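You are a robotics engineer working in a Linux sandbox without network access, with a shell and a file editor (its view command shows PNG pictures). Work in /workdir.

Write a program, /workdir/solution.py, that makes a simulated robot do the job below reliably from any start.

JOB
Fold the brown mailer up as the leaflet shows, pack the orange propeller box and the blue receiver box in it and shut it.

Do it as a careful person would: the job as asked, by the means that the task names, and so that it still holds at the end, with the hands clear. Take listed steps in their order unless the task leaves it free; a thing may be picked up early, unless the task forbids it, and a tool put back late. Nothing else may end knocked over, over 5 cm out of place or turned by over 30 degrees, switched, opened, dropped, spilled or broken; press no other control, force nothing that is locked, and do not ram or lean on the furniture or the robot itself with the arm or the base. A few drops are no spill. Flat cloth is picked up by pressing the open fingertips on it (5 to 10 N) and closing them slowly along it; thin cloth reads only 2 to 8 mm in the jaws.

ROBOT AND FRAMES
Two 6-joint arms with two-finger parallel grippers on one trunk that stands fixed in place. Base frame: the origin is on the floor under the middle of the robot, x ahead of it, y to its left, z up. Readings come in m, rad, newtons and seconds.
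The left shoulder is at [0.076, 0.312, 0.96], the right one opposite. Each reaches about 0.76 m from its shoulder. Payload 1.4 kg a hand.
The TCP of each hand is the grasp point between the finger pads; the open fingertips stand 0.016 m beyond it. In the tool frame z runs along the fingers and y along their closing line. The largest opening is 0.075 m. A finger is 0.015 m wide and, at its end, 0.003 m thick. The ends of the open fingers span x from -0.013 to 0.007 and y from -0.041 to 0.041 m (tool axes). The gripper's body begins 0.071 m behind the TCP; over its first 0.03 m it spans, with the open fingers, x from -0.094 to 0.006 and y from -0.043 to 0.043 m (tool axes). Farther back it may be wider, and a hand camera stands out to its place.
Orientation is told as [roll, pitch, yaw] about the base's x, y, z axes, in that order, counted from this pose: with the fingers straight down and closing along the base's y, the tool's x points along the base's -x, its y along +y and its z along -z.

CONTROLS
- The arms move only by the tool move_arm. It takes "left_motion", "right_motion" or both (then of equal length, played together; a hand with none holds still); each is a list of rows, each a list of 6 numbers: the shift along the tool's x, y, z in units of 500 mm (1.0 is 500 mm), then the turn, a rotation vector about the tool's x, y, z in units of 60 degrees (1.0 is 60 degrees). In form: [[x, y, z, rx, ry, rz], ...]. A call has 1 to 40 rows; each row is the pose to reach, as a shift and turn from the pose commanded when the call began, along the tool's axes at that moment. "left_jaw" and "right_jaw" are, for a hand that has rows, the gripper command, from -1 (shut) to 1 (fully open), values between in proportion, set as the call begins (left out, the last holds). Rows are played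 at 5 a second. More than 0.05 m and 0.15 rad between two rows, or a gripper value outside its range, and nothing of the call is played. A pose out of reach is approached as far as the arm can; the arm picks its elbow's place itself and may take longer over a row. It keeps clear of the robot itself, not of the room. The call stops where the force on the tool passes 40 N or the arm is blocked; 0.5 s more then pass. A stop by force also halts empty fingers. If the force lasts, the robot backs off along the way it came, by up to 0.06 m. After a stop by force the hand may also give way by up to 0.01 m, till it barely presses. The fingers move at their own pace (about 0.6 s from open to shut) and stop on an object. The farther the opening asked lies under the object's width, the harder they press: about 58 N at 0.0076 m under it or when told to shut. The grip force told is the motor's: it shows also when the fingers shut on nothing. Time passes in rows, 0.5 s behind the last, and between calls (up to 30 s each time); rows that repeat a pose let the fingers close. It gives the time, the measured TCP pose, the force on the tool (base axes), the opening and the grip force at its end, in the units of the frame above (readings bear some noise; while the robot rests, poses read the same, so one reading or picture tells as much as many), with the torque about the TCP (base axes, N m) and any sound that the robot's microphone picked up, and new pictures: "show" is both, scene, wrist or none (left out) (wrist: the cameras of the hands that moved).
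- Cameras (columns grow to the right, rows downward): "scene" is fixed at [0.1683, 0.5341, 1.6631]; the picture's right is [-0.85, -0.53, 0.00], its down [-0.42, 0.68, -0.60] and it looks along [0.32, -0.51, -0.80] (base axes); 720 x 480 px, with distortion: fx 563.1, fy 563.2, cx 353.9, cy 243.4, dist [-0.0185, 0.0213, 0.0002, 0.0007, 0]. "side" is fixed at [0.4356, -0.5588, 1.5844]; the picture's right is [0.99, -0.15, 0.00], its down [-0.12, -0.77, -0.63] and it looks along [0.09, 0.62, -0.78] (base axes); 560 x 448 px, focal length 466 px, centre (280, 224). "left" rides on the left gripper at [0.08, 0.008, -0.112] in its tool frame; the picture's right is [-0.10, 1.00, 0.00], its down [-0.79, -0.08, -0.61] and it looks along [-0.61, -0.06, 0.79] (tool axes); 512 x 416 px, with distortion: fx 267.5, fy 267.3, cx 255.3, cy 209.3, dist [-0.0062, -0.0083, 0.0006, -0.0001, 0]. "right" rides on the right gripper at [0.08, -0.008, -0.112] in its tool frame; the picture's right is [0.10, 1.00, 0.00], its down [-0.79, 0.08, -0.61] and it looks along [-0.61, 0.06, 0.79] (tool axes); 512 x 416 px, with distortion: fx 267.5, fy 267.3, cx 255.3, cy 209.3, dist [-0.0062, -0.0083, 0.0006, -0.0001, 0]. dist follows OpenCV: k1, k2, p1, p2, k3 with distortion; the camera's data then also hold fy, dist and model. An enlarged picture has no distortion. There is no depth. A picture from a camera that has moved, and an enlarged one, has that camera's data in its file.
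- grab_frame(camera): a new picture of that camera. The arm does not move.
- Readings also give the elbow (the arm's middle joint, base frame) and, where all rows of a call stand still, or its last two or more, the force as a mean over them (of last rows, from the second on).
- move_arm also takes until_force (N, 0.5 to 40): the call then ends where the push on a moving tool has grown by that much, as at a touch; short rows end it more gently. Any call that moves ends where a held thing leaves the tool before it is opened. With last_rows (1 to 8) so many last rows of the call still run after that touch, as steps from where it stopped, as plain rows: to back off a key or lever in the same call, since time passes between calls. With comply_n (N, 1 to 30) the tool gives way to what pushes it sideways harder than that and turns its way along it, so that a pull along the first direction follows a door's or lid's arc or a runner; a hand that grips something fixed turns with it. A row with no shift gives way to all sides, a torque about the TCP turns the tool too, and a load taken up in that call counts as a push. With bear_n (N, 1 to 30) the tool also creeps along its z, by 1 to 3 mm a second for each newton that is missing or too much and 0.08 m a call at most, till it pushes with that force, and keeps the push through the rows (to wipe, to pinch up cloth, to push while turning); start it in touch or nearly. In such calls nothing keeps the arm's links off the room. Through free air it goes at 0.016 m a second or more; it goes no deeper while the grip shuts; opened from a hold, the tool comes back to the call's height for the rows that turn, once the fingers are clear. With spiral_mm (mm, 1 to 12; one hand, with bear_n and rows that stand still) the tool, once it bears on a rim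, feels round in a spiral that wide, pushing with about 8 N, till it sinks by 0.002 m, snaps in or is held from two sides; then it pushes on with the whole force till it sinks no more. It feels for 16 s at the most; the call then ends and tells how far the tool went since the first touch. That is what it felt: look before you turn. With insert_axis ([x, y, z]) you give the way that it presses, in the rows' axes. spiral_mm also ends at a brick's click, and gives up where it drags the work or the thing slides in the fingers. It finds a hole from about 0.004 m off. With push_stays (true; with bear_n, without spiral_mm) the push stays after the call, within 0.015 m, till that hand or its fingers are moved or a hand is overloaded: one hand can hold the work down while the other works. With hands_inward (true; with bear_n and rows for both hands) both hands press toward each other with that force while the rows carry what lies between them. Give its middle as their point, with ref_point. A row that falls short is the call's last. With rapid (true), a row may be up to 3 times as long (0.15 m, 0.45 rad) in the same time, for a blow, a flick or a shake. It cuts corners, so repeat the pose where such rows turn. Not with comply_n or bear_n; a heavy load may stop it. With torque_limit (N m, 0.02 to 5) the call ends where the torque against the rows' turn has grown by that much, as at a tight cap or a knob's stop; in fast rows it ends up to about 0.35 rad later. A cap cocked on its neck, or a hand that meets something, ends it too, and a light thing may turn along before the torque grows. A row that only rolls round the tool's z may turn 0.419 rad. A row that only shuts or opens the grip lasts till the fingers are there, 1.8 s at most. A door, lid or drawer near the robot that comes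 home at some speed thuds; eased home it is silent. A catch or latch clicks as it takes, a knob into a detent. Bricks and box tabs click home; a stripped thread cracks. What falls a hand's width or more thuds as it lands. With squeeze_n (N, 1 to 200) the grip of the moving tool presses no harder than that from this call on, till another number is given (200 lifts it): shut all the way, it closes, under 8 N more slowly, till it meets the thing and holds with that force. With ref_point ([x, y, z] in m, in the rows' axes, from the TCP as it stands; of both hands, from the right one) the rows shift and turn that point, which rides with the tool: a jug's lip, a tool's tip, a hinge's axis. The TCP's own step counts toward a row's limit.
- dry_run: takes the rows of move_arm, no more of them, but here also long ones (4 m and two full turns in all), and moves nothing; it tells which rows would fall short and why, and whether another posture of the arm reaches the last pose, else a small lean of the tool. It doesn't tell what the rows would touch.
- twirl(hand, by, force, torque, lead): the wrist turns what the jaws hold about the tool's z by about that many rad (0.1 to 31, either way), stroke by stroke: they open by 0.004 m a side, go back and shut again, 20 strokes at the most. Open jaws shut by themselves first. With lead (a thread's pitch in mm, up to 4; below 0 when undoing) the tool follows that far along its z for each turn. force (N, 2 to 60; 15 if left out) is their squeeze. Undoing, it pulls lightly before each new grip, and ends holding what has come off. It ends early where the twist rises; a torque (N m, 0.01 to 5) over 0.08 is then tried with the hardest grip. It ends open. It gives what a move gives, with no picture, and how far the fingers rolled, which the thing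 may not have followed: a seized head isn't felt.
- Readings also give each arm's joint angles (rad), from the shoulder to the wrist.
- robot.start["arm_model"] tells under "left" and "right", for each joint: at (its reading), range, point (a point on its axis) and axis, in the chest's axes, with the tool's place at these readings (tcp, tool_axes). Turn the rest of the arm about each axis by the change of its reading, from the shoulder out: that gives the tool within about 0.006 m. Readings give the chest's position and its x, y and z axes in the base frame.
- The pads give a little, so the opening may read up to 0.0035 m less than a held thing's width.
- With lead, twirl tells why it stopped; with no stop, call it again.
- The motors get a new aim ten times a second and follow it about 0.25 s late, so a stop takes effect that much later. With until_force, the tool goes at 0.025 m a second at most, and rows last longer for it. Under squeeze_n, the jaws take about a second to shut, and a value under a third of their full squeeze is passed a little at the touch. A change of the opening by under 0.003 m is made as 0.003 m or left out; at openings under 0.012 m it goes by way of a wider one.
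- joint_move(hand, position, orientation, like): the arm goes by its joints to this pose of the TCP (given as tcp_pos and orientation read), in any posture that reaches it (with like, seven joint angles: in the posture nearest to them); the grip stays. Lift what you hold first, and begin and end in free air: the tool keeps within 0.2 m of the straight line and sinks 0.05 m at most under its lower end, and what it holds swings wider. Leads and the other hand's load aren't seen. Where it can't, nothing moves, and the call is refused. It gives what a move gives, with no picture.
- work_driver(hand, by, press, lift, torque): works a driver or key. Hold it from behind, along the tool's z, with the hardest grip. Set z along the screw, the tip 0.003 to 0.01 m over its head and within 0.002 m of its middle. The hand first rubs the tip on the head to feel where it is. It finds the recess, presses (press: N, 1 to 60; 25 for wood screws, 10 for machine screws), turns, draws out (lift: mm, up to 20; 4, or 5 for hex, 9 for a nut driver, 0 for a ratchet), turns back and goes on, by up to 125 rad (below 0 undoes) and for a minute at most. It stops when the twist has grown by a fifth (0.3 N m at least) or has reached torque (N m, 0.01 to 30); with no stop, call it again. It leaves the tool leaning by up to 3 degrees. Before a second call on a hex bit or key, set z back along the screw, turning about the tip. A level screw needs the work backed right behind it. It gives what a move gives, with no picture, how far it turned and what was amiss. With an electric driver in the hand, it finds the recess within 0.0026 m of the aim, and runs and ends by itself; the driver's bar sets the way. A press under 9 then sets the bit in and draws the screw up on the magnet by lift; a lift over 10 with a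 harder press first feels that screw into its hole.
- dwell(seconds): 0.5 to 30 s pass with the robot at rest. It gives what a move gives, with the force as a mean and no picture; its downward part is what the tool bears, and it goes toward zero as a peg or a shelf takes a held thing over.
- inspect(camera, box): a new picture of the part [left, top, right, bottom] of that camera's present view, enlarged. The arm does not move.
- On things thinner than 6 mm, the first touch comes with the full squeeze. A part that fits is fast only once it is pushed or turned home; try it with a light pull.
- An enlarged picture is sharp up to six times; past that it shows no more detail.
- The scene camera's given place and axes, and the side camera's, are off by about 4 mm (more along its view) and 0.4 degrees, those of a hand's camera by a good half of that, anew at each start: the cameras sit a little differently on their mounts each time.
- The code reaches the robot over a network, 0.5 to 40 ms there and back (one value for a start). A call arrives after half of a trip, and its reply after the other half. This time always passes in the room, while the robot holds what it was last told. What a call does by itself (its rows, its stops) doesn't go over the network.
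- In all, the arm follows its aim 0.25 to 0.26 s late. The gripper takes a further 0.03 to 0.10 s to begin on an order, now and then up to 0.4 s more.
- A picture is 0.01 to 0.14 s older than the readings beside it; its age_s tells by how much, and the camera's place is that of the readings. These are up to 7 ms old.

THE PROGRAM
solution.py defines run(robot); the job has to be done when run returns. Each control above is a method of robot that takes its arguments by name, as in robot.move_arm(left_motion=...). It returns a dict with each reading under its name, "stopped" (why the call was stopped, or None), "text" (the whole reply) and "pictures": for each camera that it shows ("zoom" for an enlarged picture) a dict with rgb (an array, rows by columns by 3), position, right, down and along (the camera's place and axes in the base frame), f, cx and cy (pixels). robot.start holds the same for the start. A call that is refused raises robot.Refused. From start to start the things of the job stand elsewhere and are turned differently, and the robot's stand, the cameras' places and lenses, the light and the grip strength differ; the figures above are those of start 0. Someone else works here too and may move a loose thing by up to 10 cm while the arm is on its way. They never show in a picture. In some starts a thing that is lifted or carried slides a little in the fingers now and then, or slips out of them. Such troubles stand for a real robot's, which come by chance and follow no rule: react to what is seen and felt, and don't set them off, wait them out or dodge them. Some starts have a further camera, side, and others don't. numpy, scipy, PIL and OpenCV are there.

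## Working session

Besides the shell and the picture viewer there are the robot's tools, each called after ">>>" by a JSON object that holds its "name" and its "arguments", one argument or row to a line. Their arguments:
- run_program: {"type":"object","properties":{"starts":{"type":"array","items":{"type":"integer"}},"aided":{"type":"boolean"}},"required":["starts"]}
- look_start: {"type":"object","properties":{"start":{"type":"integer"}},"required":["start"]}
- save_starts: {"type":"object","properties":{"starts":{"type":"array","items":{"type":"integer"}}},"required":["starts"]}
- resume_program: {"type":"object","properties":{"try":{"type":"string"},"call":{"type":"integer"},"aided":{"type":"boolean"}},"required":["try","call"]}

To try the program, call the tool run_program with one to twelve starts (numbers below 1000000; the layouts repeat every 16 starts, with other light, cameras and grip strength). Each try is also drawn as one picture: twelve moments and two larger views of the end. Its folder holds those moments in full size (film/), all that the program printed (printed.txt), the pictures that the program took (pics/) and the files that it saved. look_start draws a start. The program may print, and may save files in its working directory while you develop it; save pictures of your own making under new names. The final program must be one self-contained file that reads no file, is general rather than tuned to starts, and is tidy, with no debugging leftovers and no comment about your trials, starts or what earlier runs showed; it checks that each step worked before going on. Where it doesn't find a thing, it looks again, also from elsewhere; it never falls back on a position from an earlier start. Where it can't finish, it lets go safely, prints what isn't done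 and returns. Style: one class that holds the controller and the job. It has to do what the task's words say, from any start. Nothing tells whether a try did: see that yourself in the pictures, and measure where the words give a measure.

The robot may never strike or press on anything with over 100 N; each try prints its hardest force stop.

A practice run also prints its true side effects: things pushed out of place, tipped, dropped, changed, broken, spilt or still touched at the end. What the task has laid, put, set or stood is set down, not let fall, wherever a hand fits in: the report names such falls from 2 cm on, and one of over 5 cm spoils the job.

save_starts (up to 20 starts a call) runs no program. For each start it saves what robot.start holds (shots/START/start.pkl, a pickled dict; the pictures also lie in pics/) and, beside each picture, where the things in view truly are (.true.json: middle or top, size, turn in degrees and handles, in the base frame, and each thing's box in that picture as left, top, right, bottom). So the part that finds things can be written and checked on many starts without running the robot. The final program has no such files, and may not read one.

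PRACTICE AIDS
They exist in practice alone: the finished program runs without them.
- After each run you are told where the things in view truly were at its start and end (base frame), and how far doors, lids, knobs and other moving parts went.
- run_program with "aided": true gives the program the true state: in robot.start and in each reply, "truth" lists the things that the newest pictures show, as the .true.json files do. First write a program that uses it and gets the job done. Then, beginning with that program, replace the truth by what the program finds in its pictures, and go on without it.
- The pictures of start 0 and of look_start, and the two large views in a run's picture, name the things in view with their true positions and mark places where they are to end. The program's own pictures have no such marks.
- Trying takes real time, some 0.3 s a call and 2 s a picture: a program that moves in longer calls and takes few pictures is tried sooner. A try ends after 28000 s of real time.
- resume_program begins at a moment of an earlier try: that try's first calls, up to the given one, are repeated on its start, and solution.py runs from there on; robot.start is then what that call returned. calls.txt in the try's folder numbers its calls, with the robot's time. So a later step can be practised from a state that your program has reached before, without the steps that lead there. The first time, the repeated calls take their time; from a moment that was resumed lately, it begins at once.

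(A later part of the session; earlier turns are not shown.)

```bash
cd /workdir; cat src/g_pack.py src/y_job.py src/z_run.py; cat mk.py
```

```text
    # ---------------------------------------------------------------- the two boxes

    def carrying(self, hand, grip, start, goal):
        """The way of a hand that carries a box low over the table to above the goal. Into the mailer it goes from one end,
        having turned well clear of it."""
        stops = [shift(z=24) @ start, shift(z=24) @ goal]
        if np.hypot(*(inv(self.mailer) @ goal)[:2, 3]) < 50:
            side = np.sign((inv(self.mailer) @ start)[0, 3])
            stops[1:] = [shift(*self.mailer[:3, :3] @ [side * x, y, z]) @ goal
                         for x, y, z in ((245, -35, 24), (180, -12, 24), (155, -8, 72), (0, 0, 72))]
        return [stops[0] @ grip, *self.swing(hand, *[stop @ grip for stop in stops])]

    def choose_carry(self, name, goal, cameras, leans):
        """The hand, its grip in the box's frame, and the box's pose, for the easiest carry to the goal."""
        obstacles, choices = self.obstacles([]), []
        for hand, camera, lean, start in product(SIDE, cameras, leans, (self.box[name], self.box[name] @ turn('z', 180))):
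            grip = hand_pose([0, 0, 4], camera, lean)
            slack = self.reachable(hand, [start @ grip, shift(z=45) @ start @ grip, goal @ grip, shift(z=70) @ goal @ grip])
            if slack > 0.03 and self.gap(hand, shift(z=25) @ start @ grip, 75, obstacles) > -5:
                way = self.carrying(hand, grip, start, goal)
                gap = min(*[self.apart(self.balls(hand, pose, 50), obstacles) for pose in way[:-1:2]],
                          *[self.clutter_gap(self.balls(hand, pose @ grip, 75)) for pose in (start, goal)])
                ease = min(slack, 0.15) - 0.02 * leans.index(lean) - len(way) / 800 + min(gap, 5) / 150 + 1e-4 * SIDE[hand] * start[1, 3]
                if self.reachable(hand, way[::2]) > 0:
                    choices.append((ease, hand, grip, start))
        return max(choices, key=lambda choice: choice[0])[1:] if choices else None

    def down_onto(self, hand, pose, width):
        """The way of the open fingers down over a box. Where they leave it little room, one fingertip goes down first, well
        beside the box, and comes up against it before the other follows."""
        def hooking(side):
            stops = [pose @ shift(y=side * (width / 2 + out)) @ turn('x', side * swing) @ shift(y=-side * 37.5)
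                     for out, swing in ((12, 18), (-2, 18), (-2, 0))]
            return [shift(z=32) @ stops[0], *stops]

        def ease(way):
            return min(0.1, self.reachable(hand, way)) + min(10, self.gap(hand, way[0], 75, self.obstacles([]))) / 200

        return max(hooking(1), hooking(-1), key=ease) if width > 55 else [shift(z=32) @ pose, pose]

    def carry(self, name, hand, grip, start, goal, nudge):
        """Pick a box up, set it down at the goal and nudge it along its Y; or put it back if it does not go down there.
        Tells whether it has arrived."""
        def held():
            return abs(self.opening(hand) - width + 1) < 4

        width, arrived = abs(grip[:2, 1]) @ BOXES[name][:2], False
        way, descent = self.carrying(hand, grip, start, goal), self.down_onto(hand, start @ grip, width)
        self.travel({hand: descent[0]}, {hand: 75})
        self.say('above '+name,hand[0],(),(apply(inv(self.mailer),start[:3,3]),130))
        self.move(hand, *descent[1:], pace=7, rest=2)
        self.say('at '+name,hand[0],(),(apply(inv(self.mailer),start[:3,3]),130))
        self.move(hand, jaw=0, rest=6, squeeze_n=30)
        self.say('gripped '+name,hand[0],(),(apply(inv(self.mailer),start[:3,3]),130))
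        if held():
            with suppress(InterruptedError):
                self.move(hand, *way, pace=25, rest=3)
                self.say('over '+name,hand[0],(),((0,0,50),130))
                if held():
                    self.move(hand, shift(z=-1) @ goal @ grip, pace=8, rest=2)
                    arrived = self.tip(hand)[2, 3] < 30
                if arrived and nudge:
                    self.move(hand, goal @ shift(y=nudge) @ grip, pace=4, rest=2)
            self.say('down '+name,hand[0],(),((0,0,50),130))
            if held() and not arrived:
                nearest = cdist([self.tip(hand)[:3, 3]], [pose[:3, 3] for pose in way]).argmin()
                self.move(hand, *way[nearest::-1], start @ grip, pace=15, rest=2)
        self.move(hand, shift(z=1) @ self.tip(hand), jaw=min(75, max(width, self.opening(hand)) + 8), rest=3, squeeze_n=200)
        self.rise(hand, 80 - self.aim[hand][2, 3])
        return arrived

    def push_back(self, hand):
        """Push the orange box against the back wall to make room in front of it."""
        def pose(y, z):
            return shift(*apply(self.mailer, [0, y, z]) - self.aim[hand][:3, 3]) @ self.aim[hand]

        self.move(hand, pose(-22, 60), jaw=0)
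        self.move(hand, pose(-22, 8), pose(11, 8), pace=7, rest=2)
        self.say('pushed',hand[0],(),((0,0,50),130))
        self.move(hand, pose(-3, 10), pose(-3, 80))

    def fetch(self, name, goal, cameras, leans, nudge=0):
        """Bring a box to the goal. Returns the hand that carried it, or None if the box was only drawn nearer or
        was not where it had been."""
        choice = self.choose_carry(name, goal, cameras, leans)
        if not choice:
            top = self.box[name][:3, 3] + [0, 0, BOXES[name][2]]
            hand = 'left' if top[1] > self.mailer[1, 3] else 'right'
            self.park(OTHER[hand])
            self.slide({hand: np.linspace(top, [np.clip(top[0], 380, 500), self.bench[1, 3] + 270 * SIDE[hand], top[2]], 26)})
            return None
        hand, grip, start = choice
        self.park(OTHER[hand])
        lookouts = [shift(z=80 - 80 * k) @ start @ grip @ shift(15 * k, 0, -80 * k) for k in (1, 0.6, 0.3, 0)]
        self.travel({hand: self.first_in_reach(hand, lookouts)}, {hand: 75})
        if not self.find_box(name, [self.see(hand)]):
            return None
        off = inv(start) @ self.box[name]
        swing = wrap(heading(off[:, 0]), 180)
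        if np.hypot(*off[:2, 3]) > 20 or abs(swing) > 12:
            return None
        return hand if self.carry(name, hand, grip, start @ shift(*off[:2, 3]) @ turn('z', swing), goal, nudge) else None

    # ---------------------------------------------------------------- the job

    @staticmethod
    def until(done, trouble, tries=3):
        """Count the tries of a step until its check holds."""
        for attempt in range(tries):
            if done():
                return
            yield attempt
        if not done():
            raise RuntimeError(trouble)

    def prepare(self):
        """Calibrate, and choose the blank's places: crosswise for front and back wall, then with the lid to the far side."""
        for _ in range(3):
            self.find_blank()
            if self.calibrate():
                break
        else:
            raise RuntimeError('the cameras and the arms do not agree')
        middle = np.clip(self.mat[:, 1].mean(), -90, 55)
        lid_side = np.sign(middle + 15 * self.mailer[0, 0])
        place = shift(np.clip(self.mat[0, 0] + 130, 350, 415), lid_side * max(lid_side * middle - 76, -38))
        self.crosswise = place @ turn('z', 90 - 90 * lid_side)
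        self.bench = shift(max(405, self.mat[0, 0] + 55), middle) @ turn('z', -90)
        self.shutting = shift(400, np.clip(middle, -75, -30)) @ turn('z', -93)

    def clear_way(self):
        """Move the boxes aside where they lie within the flat blank's reach."""
        def clearance(name, pose):
            return card.query(apply(pose, BOX_SHEETS[name].points[BOX_SHEETS[name].rows[0]])[:, :2])[0].min()

        def out_of_the_way(name):
            self.locate(name)
            return clearance(name, self.box[name]) > 18

        def merit(spot):
            beside = min(130, np.linalg.norm(spot - self.box[other]))
            outlying = max(0, spot[0, 3] - 520) + max(0, abs(spot[1, 3] - self.mat[:, 1].mean()) - 295)
            return min(42, clearance(name, spot)) + beside / 2 - outlying / 6 - np.linalg.norm(spot - self.box[name]) / 40

        places = [*self.places_toward(self.crosswise, [0, 48, 0], 0.999, 12), self.bench]
        card = KDTree(np.vstack([apply(place, points) for place in places for points in (BLANK.points, [[0, 290, 0]])])[:, :2])
        spots = [shift(x, y) for x in np.arange(max(310, self.mat[0, 0] + 45), min(590, self.mat[1, 0] - 40), 15)
                 for y in np.arange(self.mat[0, 1], self.mat[1, 1], 12)]
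        self.locate('blue')
        for name, other in zip(BOXES, reversed(BOXES)):
            for _ in self.until(lambda: out_of_the_way(name), f'the {name} box is in the way', 5):
                self.fetch(name, max(spots, key=merit), range(0, 360, 90 if name == 'blue' else 180), (15, 5, 28, 38))
        self.watch(*SIDE)

    def lift_edge(self, panel, attempt=0):
        """Loosen a flap until a fingertip can get behind its edge; with each attempt that takes more."""
        hand = self.hand_at(panel)
        along, length, lean, swing, out = {'front': (-25, 57.2, 15, 24, 90), 'tuck': (0, 52.8, 15, 24, 190)}.get(
            panel, (15 * SIDE[hand], 56.1, 20, 30, 130))
        for _ in range(4):
            if self.outline()[list(FLAT).index(panel)][:, 2].max() > 7 + 4 * attempt:
                return
            self.loosen(panel, along, length, lean, swing)
            self.watch(hand, out=out)

    def raise_front(self):
        for attempt in self.until(lambda: self.fold['front'] > 70, 'the front wall is not up', 4):
            if not attempt or not self.placed(self.crosswise, 2.5):
                self.slide_blank(self.crosswise)
            self.lift_edge('front', attempt)
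            self.fold_front()
            self.watch(*SIDE)

    def raise_back(self):
        for attempt in self.until(lambda: self.fold['back'] > 68, 'the back wall is not up', 4):
            self.steer(self.crosswise, 2)
            self.watch(self.hand_at('back'), out=190)
            self.lift_edge('tuck', attempt)
            self.fold_back()
            self.watch(*SIDE, out=100, height=50)

    def fold_ears(self):
        self.steer(self.bench)
        for hand in SIDE:
            self.lift_edge(hand + ' inner')
        for hand in SIDE:
            for wall in ('back', 'front'):
                for _ in self.until(lambda: self.fold[f'{hand} {wall} ear'] > 72, f'the {hand} {wall} ear is not in'):
                    self.hold_floor(OTHER[hand], -20)
                    self.fold_ear(hand, wall, 146)
                    self.watch(hand)

    def raise_sides(self):
        self.steer(self.bench, 3)
        for hand in ('right', 'left'):
            for attempt in self.until(lambda: self.fold[hand + ' top'] > 22 < self.fold[hand + ' outer'], f'the {hand} side wall is not up'):
                self.hold_floor(OTHER[hand])
                self.lift_edge(hand + ' inner', attempt)
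                self.raise_side(hand)
                self.watch(hand, out=100)

    def roll_sides(self):
        self.steer(self.bench, 3.5)
        for hand in SIDE:
            for _ in self.until(lambda: self.fold[hand + ' top'] + self.fold[hand + ' inner'] > 165, f'the {hand} wall is not locked', 4):
                self.hold_floor(OTHER[hand])
                for wall in ('front', 'back'):
                    if self.fold[wall] < 83:
                        self.square_wall(hand, wall)
                        self.watch(hand, out=100)
                self.roll_side(hand)
                self.watch(hand, out=100)
        for panel in set(self.doubt) - {'lid', 'tuck', 'left wing', 'right wing'}:
            self.fold[panel] = self.otherwise[panel] = 90.0
            del self.doubt[panel]

    def packed(self, name):
        """Whether a camera sees a good part of the box's top within the mailer's walls."""
        views = self.paint(self.watch(*SIDE), name)
        inside = apply(self.mailer, np.mgrid[-78:79:2, -48:49:2, 18:19].reshape(3, -1).T)
        self.note('packed', name, [4 * np.sum(sample(view.colour * view.free, project(view, inside)) > 0.5) / BOXES[name][:2].prod() for view in views])
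        return max(4 * np.sum(sample(view.colour * view.free, project(view, inside)) > 0.5) for view in views) > 0.25 * BOXES[name][:2].prod()

    def pack(self):
        for name, y, *manner in (('orange', 6, (0, 180), (15, 5, 28, 36)), ('blue', -20, (-90,), (21, 15, 26), 18)):
            for _ in self.until(lambda: self.packed(name), f'the {name} box is not packed', 6):
                self.steer(self.bench, 3)
                self.locate(name)
                hand = self.fetch(name, self.mailer @ shift(0, y, CARD), *manner)
                if hand and name == 'orange':
                    self.push_back(hand)

    def fold_wings(self):
        for hand in ('right', 'left'):
            for _ in self.until(lambda: self.fold[hand + ' wing'] > 80, f'the {hand} wing is not in'):
                self.steer(self.shutting, 1 if hand == 'right' else 2.5)
                self.stand_by(hand, out=90, height=60)
                self.hold_lid(OTHER[hand])
                self.fold_wing(hand, 149)
                self.free_lid(OTHER[hand])
                self.watch(*SIDE, out=90, height=60)

    def fold_tuck(self):
        for _ in self.until(lambda: self.fold['tuck'] > 48, 'the tuck flap is not folded'):
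            self.steer(self.shutting, 2.5)
            self.stand_by('left', out=90, height=60)
            self.hold_lid('right')
            self.bend_tuck('right')
            self.free_lid('right')
            self.watch(*SIDE, out=90, height=60)

    def shut(self):
        for _ in self.until(lambda: self.fold['lid'] > 68, 'the tuck flap is not in'):
            self.steer(self.shutting, 1.3)
            self.stand_by('right', out=130, height=60)
            self.hold('left', self.beside('left', [74, -48, 57], 14, 47), 11)
            self.bow_tuck('right')
            if self.fold['tuck'] > 82 and 20 < self.fingertip_on('right', 'tuck') < 54:
                self.wedge_tuck('right')
            self.draw_back('left')
            self.stand_by('left', out=130, height=60)
            self.sight_lid('right', self.fold['lid'], self.fold['tuck'] + 10, 9)
            for lid in (48, 71):
                if self.fold['tuck'] > 102:
                    self.swing_lid('right', lid)
            if self.fold['lid'] > 62:
                self.lay_lid('right')
            else:
                self.let_go()
                self.expect('lid', 0.6 * self.fold['lid'], 12)
                self.expect('tuck', 62, 12)
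            self.watch(*SIDE)
        for _ in range(3):
            self.press_lid('right')
            self.watch(*SIDE)
            if self.fold['lid'] > 87:
                return
        raise RuntimeError('the lid does not stay shut')

    def recover(self):
        """Find the mailer anew, whatever has become of it."""
        self.doubt = {panel: 20.0 for panel in list(FLAT)[1:] if self.fold[panel] != 90}
        for _ in self.vantages():
            with suppress(InterruptedError):
                self.look(*SIDE, stray=20)
                return self.watch(*SIDE, out=120, height=50)
        raise RuntimeError('the mailer is not to be seen')

    def work_through(self, stage):
        for attempt in range(4):
            try:
                if attempt:
                    self.let_go()
                if attempt and stage != self.prepare:
                    self.recover()
                return stage()
            except InterruptedError as cause:
                self.note('interrupted', cause)
                trouble = cause
        raise RuntimeError(trouble)

    def run(self):
        stages = {self.prepare: 'finding the mailer', self.clear_way: 'making room', self.raise_front: 'the front wall',
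                  self.raise_back: 'the back wall', self.fold_ears: 'the ears', self.raise_sides: 'the outer side walls',
                  self.roll_sides: 'the inner side walls', self.pack: 'packing', self.fold_wings: 'the wings',
                  self.fold_tuck: 'the tuck flap', self.shut: 'shutting the lid'}
        try:
            for stage in list(stages):
                self.work_through(stage)
                del stages[stage]
        except (RuntimeError, self.robot.Refused) as trouble:
            print(f'Stopped, as {trouble}. Not done: {", ".join(stages.values())}.')
            with suppress(InterruptedError, self.robot.Refused):
                self.let_go()
        with suppress(InterruptedError, self.robot.Refused):
            self.park(*SIDE)


def run(robot):
    MailerJob(robot).run()
import sys,glob,base64,zlib,pickle,os,re
a=sys.argv[1:]
s=''.join(open(f).read() for f in sorted(glob.glob('src/*.py')) if a and not f.endswith('z_run.py') or not a)
if a:
    ck={}
    for run,name in zip(a[1::2],a[2::2]):
        for d in sorted(glob.glob(f'runs/{run}*')):
            if os.path.exists(f'{d}/ck_{name}.pkl'):
                b=open(f'{d}/ck_{name}.pkl','rb').read(); o=pickle.loads(b)
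                t=[float(l.split()[1]) for l in open(f'{d}/calls.txt') if l.split()[0]==str(o['_n'])]
                ck[t[0] if t else o['_reply']['time_s']]=base64.b64encode(zlib.compress(b)).decode(); print('try',os.path.basename(d),'call',o['_n'],t)
    s+='\n'+f'CK={ck!r}\n'+open('dev.py').read()+open(a[0]).read()
else:
    s=re.sub(r'(?m)^ *(self\.say\(|self\.note\(|P=\[).*\n','',s)
open('solution.py','w').write(s); compile(s,'s','exec')
```

```bash
cd /workdir; cat src/d_vision.py
```

```text
    # ---------------------------------------------------------------- seeing

    def camera_pose(self, camera, given):
        if camera in SIDE:
            given = self.true_pose(camera, given @ inv(self.seat[camera])) @ self.seat[camera]
        return given @ twist(self.skew[camera])

    def mask_arms(self, camera, view):
        view.camera, view.pose, view.free = camera, self.camera_pose(camera, view.given), np.ones_like(view.light)
        for hand in SIDE:
            pose, width = self.tip(hand), self.opening(hand)
            if hand == camera:
                view.free[int(0.72 * len(view.free)):] = 0
                for side in (1, -1):
                    corners = project(view, apply(pose, (FINGER_HULL + [0, width / 2, 0]) * [1, side, 1]))
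                    cv2.fillConvexPoly(view.free, cv2.convexHull(corners.astype(np.int32)), 0)
                continue
            upper_arm = [frame[:3, 3] for frame in self.links(hand, self.solve(hand, pose)[0])[:2]]
            balls = np.vstack([self.balls(hand, pose, width), np.c_[np.linspace(*upper_arm, 6), np.full(6, 52)]])
            depths = (balls[:, :3] - view.pose[:3, 3]) @ view.pose[:3, 2]
            for pixel, radius, depth in zip(project(view, balls[:, :3]), balls[:, 3] + 9, depths):
                if depth > radius:
                    cv2.circle(view.free, pixel.astype(int).tolist(), int(radius * view.focal[0] / depth), 0, -1)
        return view

    def outline(self):
        frames = panel_frames(self.fold).values()
        return [apply(self.mailer @ frame, BLANK.points[row[::2]]) for frame, row in zip(frames, BLANK.rows)]

    def in_sight(self, camera):
        """The share of the mailer that no arm hides from a fixed camera."""
        view = self.mask_arms(camera, self.fixed[camera])
        return sample(view.free, project(view, np.vstack(self.outline()))).mean()

    def see(self, camera, margin=None):
        """A new view. With a margin, that of a fixed camera is enlarged to the mailer and so much around it."""
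        if margin and camera in self.fixed:
            view, points = self.fixed[camera], np.vstack(self.outline())
            pixels = np.vstack([project(view, points + margin * step) for step in np.vstack([np.eye(3), -np.eye(3)])])
            box = np.clip([pixels.min(0), pixels.max(0)], 0, view.free.shape[::-1]).astype(int)
            if np.ptp(box, axis=0).min() > 40:
                return self.mask_arms(camera, make_view(self.robot.inspect(camera=camera, box=box.ravel().tolist())['pictures']['zoom']))
        return self.mask_arms(camera, make_view(self.robot.grab_frame(camera=camera)['pictures'][camera]))

    def paint(self, views, thing):
        """Prepare the views for tracking a thing. The wood around the mat has the colour of the card, so it tells nothing."""
        for view in views:
            view.colour = view.match = colour_of(thing, view)
            if thing == 'mailer':
                behind = on_table(view, np.dstack(np.indices(view.free.shape)[::-1]))[..., :2]
                on_mat = ((behind > self.mat[0] + 8) & (behind < self.mat[1] - 8)).all(-1)
                view.match = np.where(on_mat, view.colour, np.minimum(view.colour, 0))
            else:
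                size = int(8 * view.focal[0] / view.pose[2, 3]) | 1
                view.colour = view.match = cv2.morphologyEx(view.colour, cv2.MORPH_CLOSE, np.ones((size, size)))
        return views

    def vantages(self):
        """Bring the hands to one place after another from which the table can be seen."""
        for x, y, camera in ((300, 330, 150), (390, 190, 170), (330, 400, 180), (420, 260, 120)):
            self.travel({hand: hand_pose([x, y * side, 165], camera * side, 14) for hand, side in SIDE.items()}, dict.fromkeys(SIDE, 75))
            yield

    def find_mat(self, views):
        blue = np.uint8(plan(views, lambda view: colour_of('mat', view)) > 0.3)
        _, labels, stats, _ = cv2.connectedComponentsWithStats(cv2.morphologyEx(blue, cv2.MORPH_OPEN, np.ones((5, 5))))
        points = PLAN[(labels > 0) & (stats[labels, cv2.CC_STAT_AREA] > 500)]
        if len(points) > 2000:
            self.mat = np.percentile(points, [0.3, 99.7], axis=0)
        return len(points) > 2000

    def find_blank(self):
        """Find the mat and the flat blank with the fixed cameras."""
        views = []
        for _ in self.vantages():
            views += [self.see(camera) for camera in self.fixed]
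            if self.find_mat(views):
                self.mailer, score = search(plan(self.paint(views, 'mailer'), lambda view: view.match), BLANK.chart >= 0, 16, 4)
                if score > 0.5:
                    self.seen_at = self.mailer
                    return
        raise RuntimeError('the flat mailer is not to be seen')

    def find_box(self, name, views):
        """Look for a box in each view, and try what each suggests against them all. Tells whether it was found."""
        def suggestion(view):
            image = plan([view], lambda view: view.match, height)
            image[((PLAN < self.mat[0] - 100) | (PLAN > self.mat[1] + 100)).any(-1)] = -1
            return search(image, sheet.chart == 0, 12, 10)

        def fit(guess):
            def shape(values):
                return guess @ shift(*values[:2], height - CARD) @ turn('z', values[2]), dict.fromkeys(sheet.parents, -90)

            result = track(views, sheet, shape, np.array([8, 8, 8.0]))
            result.pose = shift(z=CARD - height) @ shape(result.values)[0]
            return result

        sheet, height = BOX_SHEETS[name], BOXES[name][2]
        guesses = [guess for guess, score in map(suggestion, self.paint(views, name)) if score > 0.33]
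        if not guesses:
            return False
        best = max((fit(guess @ turn('z', swing)) for guess in guesses for swing in (0, 90)), key=lambda result: result.score)
        self.box[name] = best.pose
        self.note('box', name, best.score, best.found)
        return best.found > 0.17

    def locate(self, name):
        if not any(self.find_box(name, [self.see(camera) for camera in self.skew]) for _ in self.vantages()):
            raise RuntimeError(f'the {name} box is not to be seen')

    def expect(self, panel, angle, doubt, failed=None):
        """Note the angle that a step should have left a crease at, and the angle if it has failed."""
        self.fold[panel], self.doubt[panel] = angle, doubt
        if failed is not None:
            self.otherwise[panel] = failed

    def fit_mailer(self, views, pose, fold, stray, doubts):
        def shape(values):
            loose = {panel: fold[panel] + value for panel, value in zip(doubts, values[3:])}
            return pose @ shift(*values[:2]) @ turn('z', values[2]), {**fold, **loose}

        index = {panel: 3 + number for number, panel in enumerate(doubts)}
        pairs = [(index[BLANK.parents[panel]], index[panel]) for panel in index
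                 if BLANK.parents[panel] in index and not panel.endswith(('ear', 'wing'))]
        fit = track(views, BLANK, shape, np.array([stray, stray, stray / 2.5, *doubts.values()]), pairs)
        fit.pose, fit.fold = shape(fit.values)
        return fit

    def look(self, *hands, stray=8):
        """Measure the mailer's pose and its loose creases with the fixed cameras and those of these hands."""
        def best(poses, stray):
            return max((self.fit_mailer(views, pose, fold, stray, self.doubt) for pose in poses for fold in folds), key=lambda fit: fit.score)

        def take_views(margin):
            return self.paint([self.see(camera, margin) for camera in (*hands, *self.fixed)
                               if camera in SIDE or self.in_sight(camera) > 0.2], 'mailer')

        folds = [self.fold, self.otherwise] if max(abs(self.fold[panel] - self.otherwise[panel]) for panel in FLAT) > 6 else [self.fold]
        views = take_views(3 * stray + 10)
        fit = best([self.mailer], stray)
        self.note('look', views, stray, fit)
        if fit.found < 0.38 or np.hypot(*fit.values[:2]) > 2.5 * stray:
            views = take_views(150)
            self.mailer = best([self.mailer, self.seen_at], 45).pose
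            views = take_views(40)
            fit = best([self.mailer, fit.pose], 8)
            self.note('look', views, 45, fit)
        if fit.found < 0.3:
            raise InterruptedError('the mailer is not to be seen')
        self.mailer = self.seen_at = fit.pose
        self.fold, self.otherwise, self.doubt = fit.fold, dict(fit.fold), dict.fromkeys(self.doubt, 4.0)
        return views

    def stand_by(self, *hands, out=60, height=30):
        """Bring the hands to their own sides of the mailer, where their cameras see it."""
        goals = {hand: hand_pose(self.mailer[:3, 3] + [0, out * SIDE[hand], height], 180, 15, 38 * SIDE[hand]) @ shift(25, 0, -150)
                 for hand in hands}
        self.travel(goals, dict.fromkeys(hands, 75))

    def watch(self, *hands, stray=8, **place):
        self.stand_by(*hands, **place)
        return self.look(*hands, stray=stray)

    # ---------------------------------------------------------------- calibration

    def viewpoints(self, hand, count):
        """Poses from which a hand's camera sees the blank, with the joints spread as widely as they can be."""
        side, middle, obstacles = SIDE[hand], apply(self.mailer, [0, 48, 0]), self.obstacles([OTHER[hand]])
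        poses = [hand_pose(middle + [x, y * side, 0], camera * side, lean, tilt) @ shift(25, 0, -back)
                 for x, y, back in ((-70, 0, 150), (-10, 70, 130), (-10, -20, 170)) for camera in range(60, 241, 30)
                 for lean in (-12, 12, 38) for tilt in (-42, -20, 0, 20, 42)]
        poses = [pose for pose in poses if self.solve(hand, pose)[1] > 0.15 and self.gap(hand, pose, 75, obstacles) > 40]
        joints = np.array([self.solve(hand, pose)[0] for pose in poses]) * [2, 1.5, 1.5, 1, 1, 0.6]
        chosen = [joints[:, 5].argmin()]
        while len(chosen) < count:
            chosen.append(cdist(joints, joints[chosen]).min(1).argmax())
        return [poses[index] for index in sorted(chosen, key=lambda index: joints[index, 5])]

    def sight_blank(self, view):
        """The flat blank's pose before a camera, and the weights of that measurement; None if it is not clearly seen."""
        def shape(values):
            return self.mailer @ twist(values / scale), FLAT

        scale = np.repeat([1, 180 / np.pi], 3)
        fit = track(self.paint([view], 'mailer'), BLANK, shape, np.array([20, 20, 14, 2.5, 2.5, 4]))
        spread = (inv(fit.information) + np.diag(np.repeat([0.5, 0.15], 3) ** 2)) / np.outer(scale, scale)
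        self.note('sight', view, fit.found, fit.values)
        return (view, inv(view.pose) @ shape(fit.values)[0], inv(np.linalg.cholesky(spread))) if fit.found > 0.35 else None

    def adjust(self, sights, apexes):
        """Fit the errors of both arms and all cameras to the sights of the blank. Returns the share that agrees."""
        def take_on(values):
            values = values * doubt
            self.mailer = blank @ shift(*values[:2]) @ turn('z', values[2])
            self.error = dict(zip(SIDE, values[3:51].reshape(2, 24)))
            self.skew = dict(zip(self.skew, values[51:].reshape(-1, 6)))

        def misses(values):
            take_on(values)
            poses = [weights @ untwist(inv(self.camera_pose(view.camera, view.given) @ seen) @ self.mailer) for view, seen, weights in sights]
            tips = [apply(inv(self.seat[hand] @ twist(self.skew[hand])), FINGER_APEX * [[1, -1, 1], [1, 1, 1]]) for hand in apexes]
            return np.r_[np.ravel(poses), np.ravel([tip[:, :2] / tip[:, 2:] - rays for tip, rays in zip(tips, apexes.values())]) / 0.002, values]

        arm = np.repeat([0.05, 0.01, 1.0, 0.005, 10, 0.02], [6, 6, 3, 3, 3, 3])
        cameras = [np.repeat([2.3, 0.0045] if camera in SIDE else [5, 0.008], 3) for camera in self.skew]
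        blank, doubt = self.mailer, np.concatenate([[15, 15, 3], arm, arm, *cameras])
        values = np.zeros(len(doubt))
        for loss in ('soft_l1', 'cauchy'):
            values = least_squares(misses, values, loss=loss, f_scale=2.5, max_nfev=8).x
        return np.mean(np.linalg.norm(misses(values)[:6 * len(sights)].reshape(-1, 6), axis=1) < 7)

    def calibrate(self):
        """Measure the arms and the cameras against the flat blank. Tells whether the measurements agree."""
        sights, apexes, clearest = [], {}, dict.fromkeys(self.fixed, 0.3)
        for hand in SIDE:
            self.park(OTHER[hand])
            views = []
            for pose in self.viewpoints(hand, 11):
                self.travel({hand: pose}, {hand: 75})
                views.append(self.see(hand))
                for camera in self.fixed:
                    if self.in_sight(camera) > clearest[camera] + 0.15:
                        clearest[camera] = self.in_sight(camera)
                        sights.append(self.sight_blank(self.see(camera, 45)))
            sights += map(self.sight_blank, views)
            view, backdrop = views[-1], np.percentile([np.exp(view.light) for view in views], 75, axis=0)
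            guesses = project(view, apply(self.tip(hand), FINGER_APEX * [[1, -1, 1], [1, 1, 1]]))
            apexes[hand] = (np.array([finger_apex(backdrop, guess) for guess in guesses]) - view.centre) / view.focal
        sights = [sight for sight in sights if sight]
        self.note('cal', sights, apexes)
        agreeing = self.adjust(sights, apexes)
        self.aim = {hand: self.true_pose(hand, self.command[hand]) for hand in SIDE}
        return agreeing > 0.8 and min(sum(view.camera == hand for view, *_ in sights) for hand in SIDE) >= 7
```

```bash
cd /workdir; cat src/f_steps.py
```

```text
    # ---------------------------------------------------------------- sliding the mailer

    def slide(self, tracks):
        """Press the shut fingertips on a thing at the first point of each hand's track and draw it along the rest."""
        poses = {}
        for hand, track in tracks.items():
            way = track[-1] - track[-2]
            lag = way / np.linalg.norm(way) * min(14, 4 + np.linalg.norm(track[-1] - track[0]) / 2)
            track = np.vstack([track, track[-1] + np.outer([0.5, 1, 1, 1], lag)]) + [0, 0, 1.5]
            choices = [[hand_pose(point, SIDE[hand] * camera, lean) for point in track]
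                       for lean in (0, 8, 16, 28, 40) for camera in (120, 90, 150, 65, 180)]
            poses[hand] = max(choices, key=lambda choice: min(0.1, self.reachable(hand, choice[::3] + [shift(z=70) @ choice[-1]])))
        self.travel({hand: shift(z=4) @ poses[hand][0] for hand in poses}, dict.fromkeys(poses, 0))
        self.play({hand: poses[hand][:1] * 4 + poses[hand] for hand in poses}, bear_n=4)
        self.glide({hand: [shift(z=60) @ self.aim[hand]] for hand in poses})
        for hand in poses:
            self.resync(hand)

    def places_toward(self, goal, pivot, share, count):
        """Poses of the mailer on a share of the way to the goal, turning about the pivot."""
        way = apply(goal, pivot) - apply(self.mailer, pivot)
        swing = wrap(heading(goal[:, 0]) - heading(self.mailer[:, 0]))
        return [shift(*way * min(1, 2 * k if share < 1 else k)) @ self.mailer @ shift(*pivot) @ turn('z', swing * k)
                @ inv(shift(*pivot)) for k in np.linspace(0, share, count)]

    def placed(self, goal, slack=1.0):
        off = inv(goal) @ self.mailer
        return np.hypot(*off[:2, 3]) < 15 * slack and abs(heading(off[:, 0])) < 6 * slack

    def slide_blank(self, goal):
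        """Draw and turn the flat blank with both hands to a pose in which both arms can work on it."""
        rows, columns = np.nonzero(cv2.distanceTransform(np.uint8(BLANK.chart >= 0), cv2.DIST_L2, 3)[::10, ::10] > 18)
        spots = np.c_[columns * 10 - 300, rows * 10 - 300, np.full(len(rows), CARD)]

        def usable(share):
            tracks = np.stack([apply(place, spots) for place in self.places_toward(goal, [0, 48, 0], share, 26)], 1)
            return {hand: tracks[(tracks[..., 0].min(1) > max(270, self.mat[0, 0] + 5)) &
                                 (np.hypot(tracks[..., 0] - 60, tracks[..., 1] - 300 * side).max(1) < 505)]
                    for hand, side in SIDE.items()}

        for _ in self.until(lambda: self.placed(goal), 'the blank would not slide into place', 9):
            swing = abs(wrap(heading(goal[:, 0]) - heading(self.mailer[:, 0])))
            for share in np.array([1, 0.6]) / np.ceil(swing / 60 + 0.01):
                tracks = usable(share)
                apart = tracks['left'][:, None, ::5] - tracks['right'][None, :, ::5]
                score = np.minimum(apart[..., 1].min(2), 270) - 0.05 * np.abs(apart[..., 0]).max(2)
                if score.size and score.max() > 222:
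                    left, right = np.unravel_index(score.argmax(), score.shape)
                    self.slide({'left': tracks['left'][left], 'right': tracks['right'][right]})
                    self.mailer = self.places_toward(goal, [0, 48, 0], share, 2)[-1]
                    break
            else:
                way = apply(goal, [0, 48, 0]) - apply(self.mailer, [0, 48, 0])
                starts = apply(self.mailer, spots)
                starts = starts[np.minimum(starts[:, 0], starts[:, 0] + way[0]) > max(270, self.mat[0, 0] + 5)]
                far = {hand: np.hypot(starts[:, 0] - 60, starts[:, 1] - 300 * side) for hand, side in SIDE.items()}
                hand = min(far, key=lambda hand: far[hand].min())
                start = starts[(np.maximum(far[hand], 470) + 0.1 * np.linalg.norm(starts - self.mailer[:3, 3], axis=1)).argmin()]
                self.park(OTHER[hand])
                self.slide({hand: start + np.outer(np.linspace(0, 1, 26), way)})
                self.mailer = shift(*way) @ self.mailer
            self.watch(*SIDE, stray=30)

    def park(self, *hands):
        away = {hand: self.parked(hand) for hand in hands if np.abs(self.aim[hand] - self.parked(hand)).max() > 1}
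        if away:
            self.travel(away)

    # ---------------------------------------------------------------- folding

    def crease(self, panel):
        """Frame on the table under a panel's crease in the flat blank, x pointing away from the middle."""
        return self.mailer @ BLANK.creases[panel][0]

    def across(self, crease, pad, out, lean, reach):
        """A hand that closes across a crease, its camera toward the robot and its fingers swung outward by `out`. The
        point `pad` lies on the closing line at the fingertips, `reach` outward of the middle."""
        side = -np.sign(crease[0, 1])
        middle = np.array(pad) - reach * np.array([cos(out), 0, sin(out)])
        return crease @ hand_pose(middle, 90 * side, lean, -side * out)

    def hand_at(self, panel):
        """The hand on whose side a panel lies."""
        return 'left' if self.crease(panel)[1, 0] > 0 else 'right'

    def loosen(self, panel, along, length, lean, swing):
        """Raise a flat flap a little: one fingertip bears inside the crease while the other takes the flap's edge and
        swings it up."""
        hand, crease = self.hand_at(panel), self.crease(panel)
        self.travel({hand: self.across(crease, [length + 5.5, along, 6], -0.8, lean, 37.5)}, {hand: 75})
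        with suppress(InterruptedError):
            self.press(hand, 20)
            self.move(hand, jaw=0, rest=7, squeeze_n=12)
            self.press(hand, 24)
            width, depth = self.opening(hand), self.aim[hand][2, 3] + 1
            inner = (inv(crease) @ self.tip(hand))[0, 3] - width / 2
            for out in range(3, swing + 1, 3):
                if self.opening(hand) > length:
                    self.move(hand, self.across(crease, [inner, along, depth], out, lean, -width / 2), pace=6, rest=0)
                    depth -= np.clip((27 - self.push(hand)) / 4, -1, 2)
            self.robot.dwell(seconds=4)
        self.say('loosened',hand[0],[panel],((0,0,0),200))
        self.move(hand, shift(z=2) @ self.tip(hand), jaw=75, rest=4, squeeze_n=200)
        self.rise(hand, 40, rest=0)
        self.expect(panel, 10, 6)

    def hold(self, hand, pose, force):
        """Bear on the floor with shut fingers. That may draw the mailer along, so the other hand's camera looks again."""
        self.travel({hand: shift(z=7) @ pose}, {hand: 0})
        self.press(hand, force)
        self.look(OTHER[hand])

    def ramp(self, crease, angle, radius, along, out, beyond, width, lean=12):
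        """The outer finger's pad on a flap's edge that stands at an angle, the fingertip `beyond` it."""
        edge = [radius * cos(angle), along, CARD + radius * sin(angle)]
        return self.across(crease, edge, out, lean, width / 2) @ shift(z=beyond)

    def fold_front(self):
        hand = self.hand_at('front')
        self.hold(OTHER[hand], self.across(self.crease('front'), [-87, 0, CARD], 32, 12, 0), 14)
        crease = self.crease('front')

        def pose(angle, radius):
            return self.ramp(crease, angle, radius, -22, np.interp(angle, [16, 50, 140], [-24, -28, -26]),
                             np.interp(angle, [26, 58, 90, 140], [12, 14, 11, 6]), 24)

        self.travel({hand: self.across(crease, [62, -22, 3], -24, 12, 12)}, {hand: 24})
        self.move(hand, pose(26, 50), pace=6, rest=0)
        self.move(hand, *[pose(angle, np.interp(angle, [26, 60], [50, 53])) for angle in range(30, 143, 4)], pace=8)
        self.say('front on',hand[0],['front','left front ear'],((0,0,0),200))
        self.robot.dwell(seconds=12)
        self.move(hand, *[pose(angle, 55) for angle in range(134, 65, -6)], pace=8, rest=0)
        self.rise(hand, 45)
        self.rise(OTHER[hand], 30)
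        self.expect('front', 90, 35)
        for end in SIDE:
            self.expect(end + ' front ear', -24, 12)

    def fold_back(self):
        hand = self.hand_at('back')
        self.hold(OTHER[hand], self.across(self.crease('back'), [-37, 0, CARD], 31, 12, 0), 17)
        crease = self.crease('back')
        P=['back','lid','tuck']; Z=((0,60,50),200)

        def under(angle, radius):
            return self.ramp(crease, angle, radius, 0, np.interp(angle, [3, 20, 45, 70], [-24, -28, -22, -4]),
                             np.interp(angle, [3, 15, 50], [8, 12, 20]), 40)

        def holding(angle, grip, back=0, lead=0):
            hinge = np.array([57 * cos(angle), 0, 57 * sin(angle) + CARD / 2])
            return self.across(crease, hinge + grip * np.array([sin(back), 0, cos(back)]), -back, 12, lead)

        def leading(angle):
            return holding(angle, grip - np.interp(angle, [0, 20, 80, 104], [0, -2, -1, 3]),
                           np.interp(angle, [40, 90, 112, 140], [0, 18, 18, 0]), np.interp(angle, [0, 50, 95, 112, 138], [4, 18, 18, 8, 3]))

        def wall():
            return heading(apply(inv(crease) @ self.tip(hand), [0, 0, grip])[::2])

        edge = apply(inv(BLANK.creases['back'][0]) @ panel_frames(self.fold)['tuck'], [0, 260.5, -CARD])[::2]
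        first, radius = max(2.8, heading(edge)), np.hypot(*edge)
        start = shift(*crease[:3, 0] * 13) @ under(first, radius)
        self.travel({hand: start @ shift(z=-first / 2)}, {hand: 40})
        self.move(hand, start, *[under(angle, radius - np.interp(angle, [3, 10, 70], [0, 2, 4])) for angle in np.arange(first, 71, 2.5)],
                  self.across(crease, [70, 0, 96], -2, 12, 20), pace=10)
        self.move(hand, holding(0, 88), jaw=0, rest=5)
        self.press(hand, 6)
        grip = self.tip(hand)[2, 3] - CARD / 2
        self.move(hand, *map(leading, range(0, 97, 4)), pace=6)
        self.say('96 %.0f'%wall(),hand[0],P,Z)
        angle = 96
        while wall() < 106 and angle < 124:
            angle += 6
            self.move(hand, leading(angle), pace=6)
        away = self.across(crease, [-84, 0, 80], 31, 12, 0)
        self.move(OTHER[hand], away, shift(*crease[:3, 0] * -100) @ away)
        self.move(hand, *map(leading, range(angle + 4, 155, 4)), pace=6)
        self.say('back on',hand[0],P,Z)
        self.robot.dwell(seconds=12)
        self.move(hand, *[holding(angle, grip, (148 - angle) / 3) for angle in range(144, 91, -4)], pace=6)
        self.move(hand, jaw=45, rest=3)
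        self.move(hand, self.aim[hand] @ shift(z=-95))
        for panel, angle, doubt in (('back', 87, 28), ('lid', -23, 28), ('tuck', 20, 15), ('left back ear', -20, 12),
                                    ('right back ear', -20, 12), ('left wing', 0, 5), ('right wing', 0, 5)):
            self.expect(panel, angle, doubt)

    def steer(self, goal, slack=1.0):
        """Take the front wall between the fingers and draw the mailer to a pose."""
        if self.placed(goal, slack):
            return
        for _ in self.until(lambda: self.placed(goal), 'the mailer would not turn into place', 6):
            lid = self.obstacles([])
            lid = lid[np.abs(lid[:, 2]) > 70]
            grips = [(hand, hand_pose([30 * side, -51 - 45 * cos(self.fold['front']), 34], 90 - 90 * side, lean))
                     for hand in SIDE for side in (1, -1) for lean in (0, 15, 30)]
            grips = [(hand, grip) for hand, grip in grips if self.mailer[1, 1] * SIDE[hand] < 0.5
                     and self.apart(self.balls(hand, self.mailer @ grip, 44), lid) > 3 and self.reachable(hand, [self.mailer @ grip]) > 0.05]
            if not grips:
                return
            for share in (1, 0.6, 0.3):
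                places = self.places_toward(goal, [0, 0, 0], share, 25)
                slacks = [min(self.reachable(hand, [shift(z=z) @ place @ grip for place in places[::6] for z in (0, 60)]),
                              0.05 + self.apart(self.balls(hand, self.mailer @ grip, 44), lid) / 60) for hand, grip in grips]
                if max(slacks) > 0.05:
                    break
            hand, grip = grips[np.argmax(slacks)]
            self.park(OTHER[hand])
            self.travel({hand: shift(z=50) @ self.mailer @ grip}, {hand: 44})
            self.move(hand, self.mailer @ grip, pace=10)
            self.move(hand, jaw=0, rest=5)
            self.move(hand, *[shift(z=2.5) @ place @ grip for place in places], places[-1] @ grip, pace=8, rest=2)
            self.move(hand, jaw=30, rest=4)
            self.rise(hand, 60)
            self.mailer = places[-1]
            self.watch(*SIDE, stray=14)

    def beside(self, hand, point, lean, out, reach=0.0):
        """A hand at its own end of the mailer, closing along X, with the camera toward the robot and the wrist tilted
        outward. The point's X counts outward; it lies on the closing line, `reach` inward of the fingertips' middle."""
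        x, y, z = point
        side = SIDE[hand]
        return self.at([-side * (x + reach * cos(out)), y, z - reach * sin(out)], -90, lean, side * out)

    def hold_floor(self, hand, y=0):
        if self.tip(hand)[2, 3] > 15:
            self.stand_by(OTHER[hand], out=110)
            self.hold(hand, self.beside(hand, [14, y, CARD], 24, 22), 22)

    def fold_ear(self, hand, wall, last):
        """Sweep an ear inward with the shut fingertips, low down so that its wall hardly gives."""
        ear = f'{hand} {wall} ear'

        def pose(angle, behind=6):
            frame = panel_frames({**self.fold, ear: angle, wall: min(87, self.fold[wall]) - np.interp(angle, [90, 150], [0, 6])})[ear]
            x, y, z = apply(frame, [-SIDE[hand] * 119, 66 if wall == 'back' else -66, -behind])
            return self.beside(hand, [abs(x), y, z], np.interp(angle, [0, 70], [14, 31 if wall == 'back' else 23]), 47)

        first = self.fold[ear] - 3
        start = pose(first, 20)
        self.travel({hand: start @ shift(z=-40)}, {hand: 0})
        self.move(hand, start, *map(pose, np.linspace(first, last, 18)), pace=8, rest=2)
        self.robot.dwell(seconds=6)
        self.move(hand, *map(pose, np.linspace(last, 60, 10)), pose(60) @ shift(z=-50), pace=10)
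        self.say('ear off','',[wall,ear],((-SIDE[hand]*80,0,30),110))
        self.expect(ear, 86, 35)
        self.expect(wall, self.fold[wall] - 5, 8)

    def raise_side(self, hand):
        """Scoop the side flap up, then pinch it and break its upper crease, so that this crease leads in the roll."""
        crease = self.crease(hand + ' outer')

        def under(angle, radius, beyond):
            return self.ramp(crease, angle, radius, 0, np.interp(angle, [5, 40, 70], [-30, -34, -30]), beyond, 36, 20)

        def pinch(outer, slope, reach=0):
            top = [57 * cos(outer), -8 * crease[0, 1], CARD / 2 + 57 * sin(outer)]
            return self.across(crease, top, slope - 90, 20, reach) @ shift(z=3)

        P=[hand+' '+n for n in ('outer','top','inner','front ear','back ear')]+['front','back']; Z=((-SIDE[hand]*110,0,50),130)
        self.travel({hand: self.across(crease, [123, 0, 3], -30, 20, 18)}, {hand: 36})
        self.move(hand, under(10, 116, 15), pace=5, rest=0)
        self.move(hand, *[under(angle, 116, 15) for angle in range(15, 71, 5)], pinch(62, 62, 16), pace=8)
        self.move(hand, pinch(62, 62), jaw=0, pace=4, rest=4, squeeze_n=20)
        self.move(hand, *[pinch(angle, angle) for angle in range(70, 95, 8)], pace=7, rest=4)
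        self.say('up',hand[0],P,Z)
        self.move(hand, *[pinch(94 - 62 * k, 94 + 10 * k) for k in np.linspace(0, 1, 9)], pace=7, rest=2)
        self.say('bent',hand[0],P[:3],Z)
        self.move(hand, pinch(42, 86), jaw=40, pace=10, squeeze_n=200)
        self.move(hand, self.aim[hand] @ shift(z=-80))
        self.say('raised',hand[0],P,Z)
        for panel, angle in (('outer', 36), ('top', 37), ('inner', 10)):
            self.expect(f'{hand} {panel}', angle, 14)

    def square_wall(self, hand, wall):
        """Take an ear between the fingers and draw its wall upright."""
        ear, sign = f'{hand} {wall} ear', 1 if wall == 'back' else -1

        def pose(angle):
            frame = panel_frames({**self.fold, wall: angle, ear: 88})[ear]
            x, y, z = apply(frame, [-SIDE[hand] * 113, sign * 78, 0])
            return self.beside(hand, [abs(x), y, z], 21 + sign * (angle - 80) / 2, 0)

        first = self.fold[wall]
        self.travel({hand: pose(first) @ shift(z=-45)}, {hand: 34})
        self.move(hand, pose(first), pace=10)
        self.move(hand, jaw=0, rest=5, squeeze_n=8)
        self.move(hand, *[shift(*self.mailer[:3, 1] * -sign * k * 9) @ pose(first + k * (94 - first)) for k in np.linspace(0, 1, 5)], pace=4, rest=3)
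        P=[hand+' '+n for n in ('front ear','back ear')]+['front','back']
        self.move(hand, self.tip(hand), jaw=30, rest=3, squeeze_n=200)
        self.move(hand, self.aim[hand] @ shift(z=-45))
        self.say('levelled','',P,((-SIDE[hand]*80,0,50),110))
        self.expect(wall, 88, 8)

    def roll_side(self, hand):
        """Push the side flap up and over the ears with one finger, close the other on it, and draw its tab down."""
        def on_inner(outer, rolled, radius, out, width, behind=2.0):
            slope, top = outer + rolled, outer + min(90, 0.8 * rolled)
            x = 86 + 57 * cos(outer) + 4.7 * cos(top) + radius * cos(slope) + behind * sin(slope)
            z = CARD / 2 + 57 * sin(outer) + 4.7 * sin(top) + radius * sin(slope) - behind * cos(slope)
            return self.beside(hand, [x, 0, z], 21, out, width / 2)

        P=[hand+' '+n for n in ('outer','top','inner','front ear','back ear')]+['front','back']; Z=((-SIDE[hand]*80,0,50),110)
        outer, rolled = self.fold[hand + ' outer'], self.fold[hand + ' top'] + self.fold[hand + ' inner']
        start = on_inner(outer, rolled, 38, 30, 60, 24)
        self.travel({hand: start @ shift(z=-30)}, {hand: 60})
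        self.move(hand, start, on_inner(outer + 10, rolled + 3, 38, 30, 60, 8), on_inner(72, rolled + 5, 37, 28, 60, 4),
                  on_inner(86, max(50, rolled + 10), 36, 26, 60), on_inner(92, max(65, rolled + 15), 35, 24, 60),
                  on_inner(92, 80, 34, 22, 60), pace=7)
        for rolled, out, width in ((84, 21, 45), (104, 17, 41), (122, 13, 35), (138, 9, 28), (152, 5, 20)):
            self.move(hand, on_inner(91, rolled, 33, out, width), jaw=width, pace=6, rest=0)
        self.move(hand, self.beside(hand, [79, 0, 13], 21, 0), pace=6, rest=0)
        self.move(hand, self.beside(hand, [83, 0, 17], 21, 0), jaw=0, rest=6, squeeze_n=40)
        self.say('shut',hand[0],P,Z)
        clicks, height = self.clicks, self.tip(hand)[2, 3]
        self.move(hand, jaw=0, rest=2, squeeze_n=14)
        for sink in (7, 11, 15, 18):
            if self.clicks == clicks:
                self.move(hand, self.beside(hand, [83, 0, height - sink], 21, 0), pace=3)
                self.say('z%d'%sink,hand[0],P[:3],Z)
        self.move(hand, shift(z=2) @ self.tip(hand), jaw=30, rest=3, squeeze_n=200)
        self.rise(hand, 70)
        self.say('off',hand[0],P,Z)
        for panel, sprung in (('outer', 51), ('top', 55), ('inner', 55)):
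            self.expect(f'{hand} {panel}', 90, 4 if self.clicks > clicks else 16, sprung)
```

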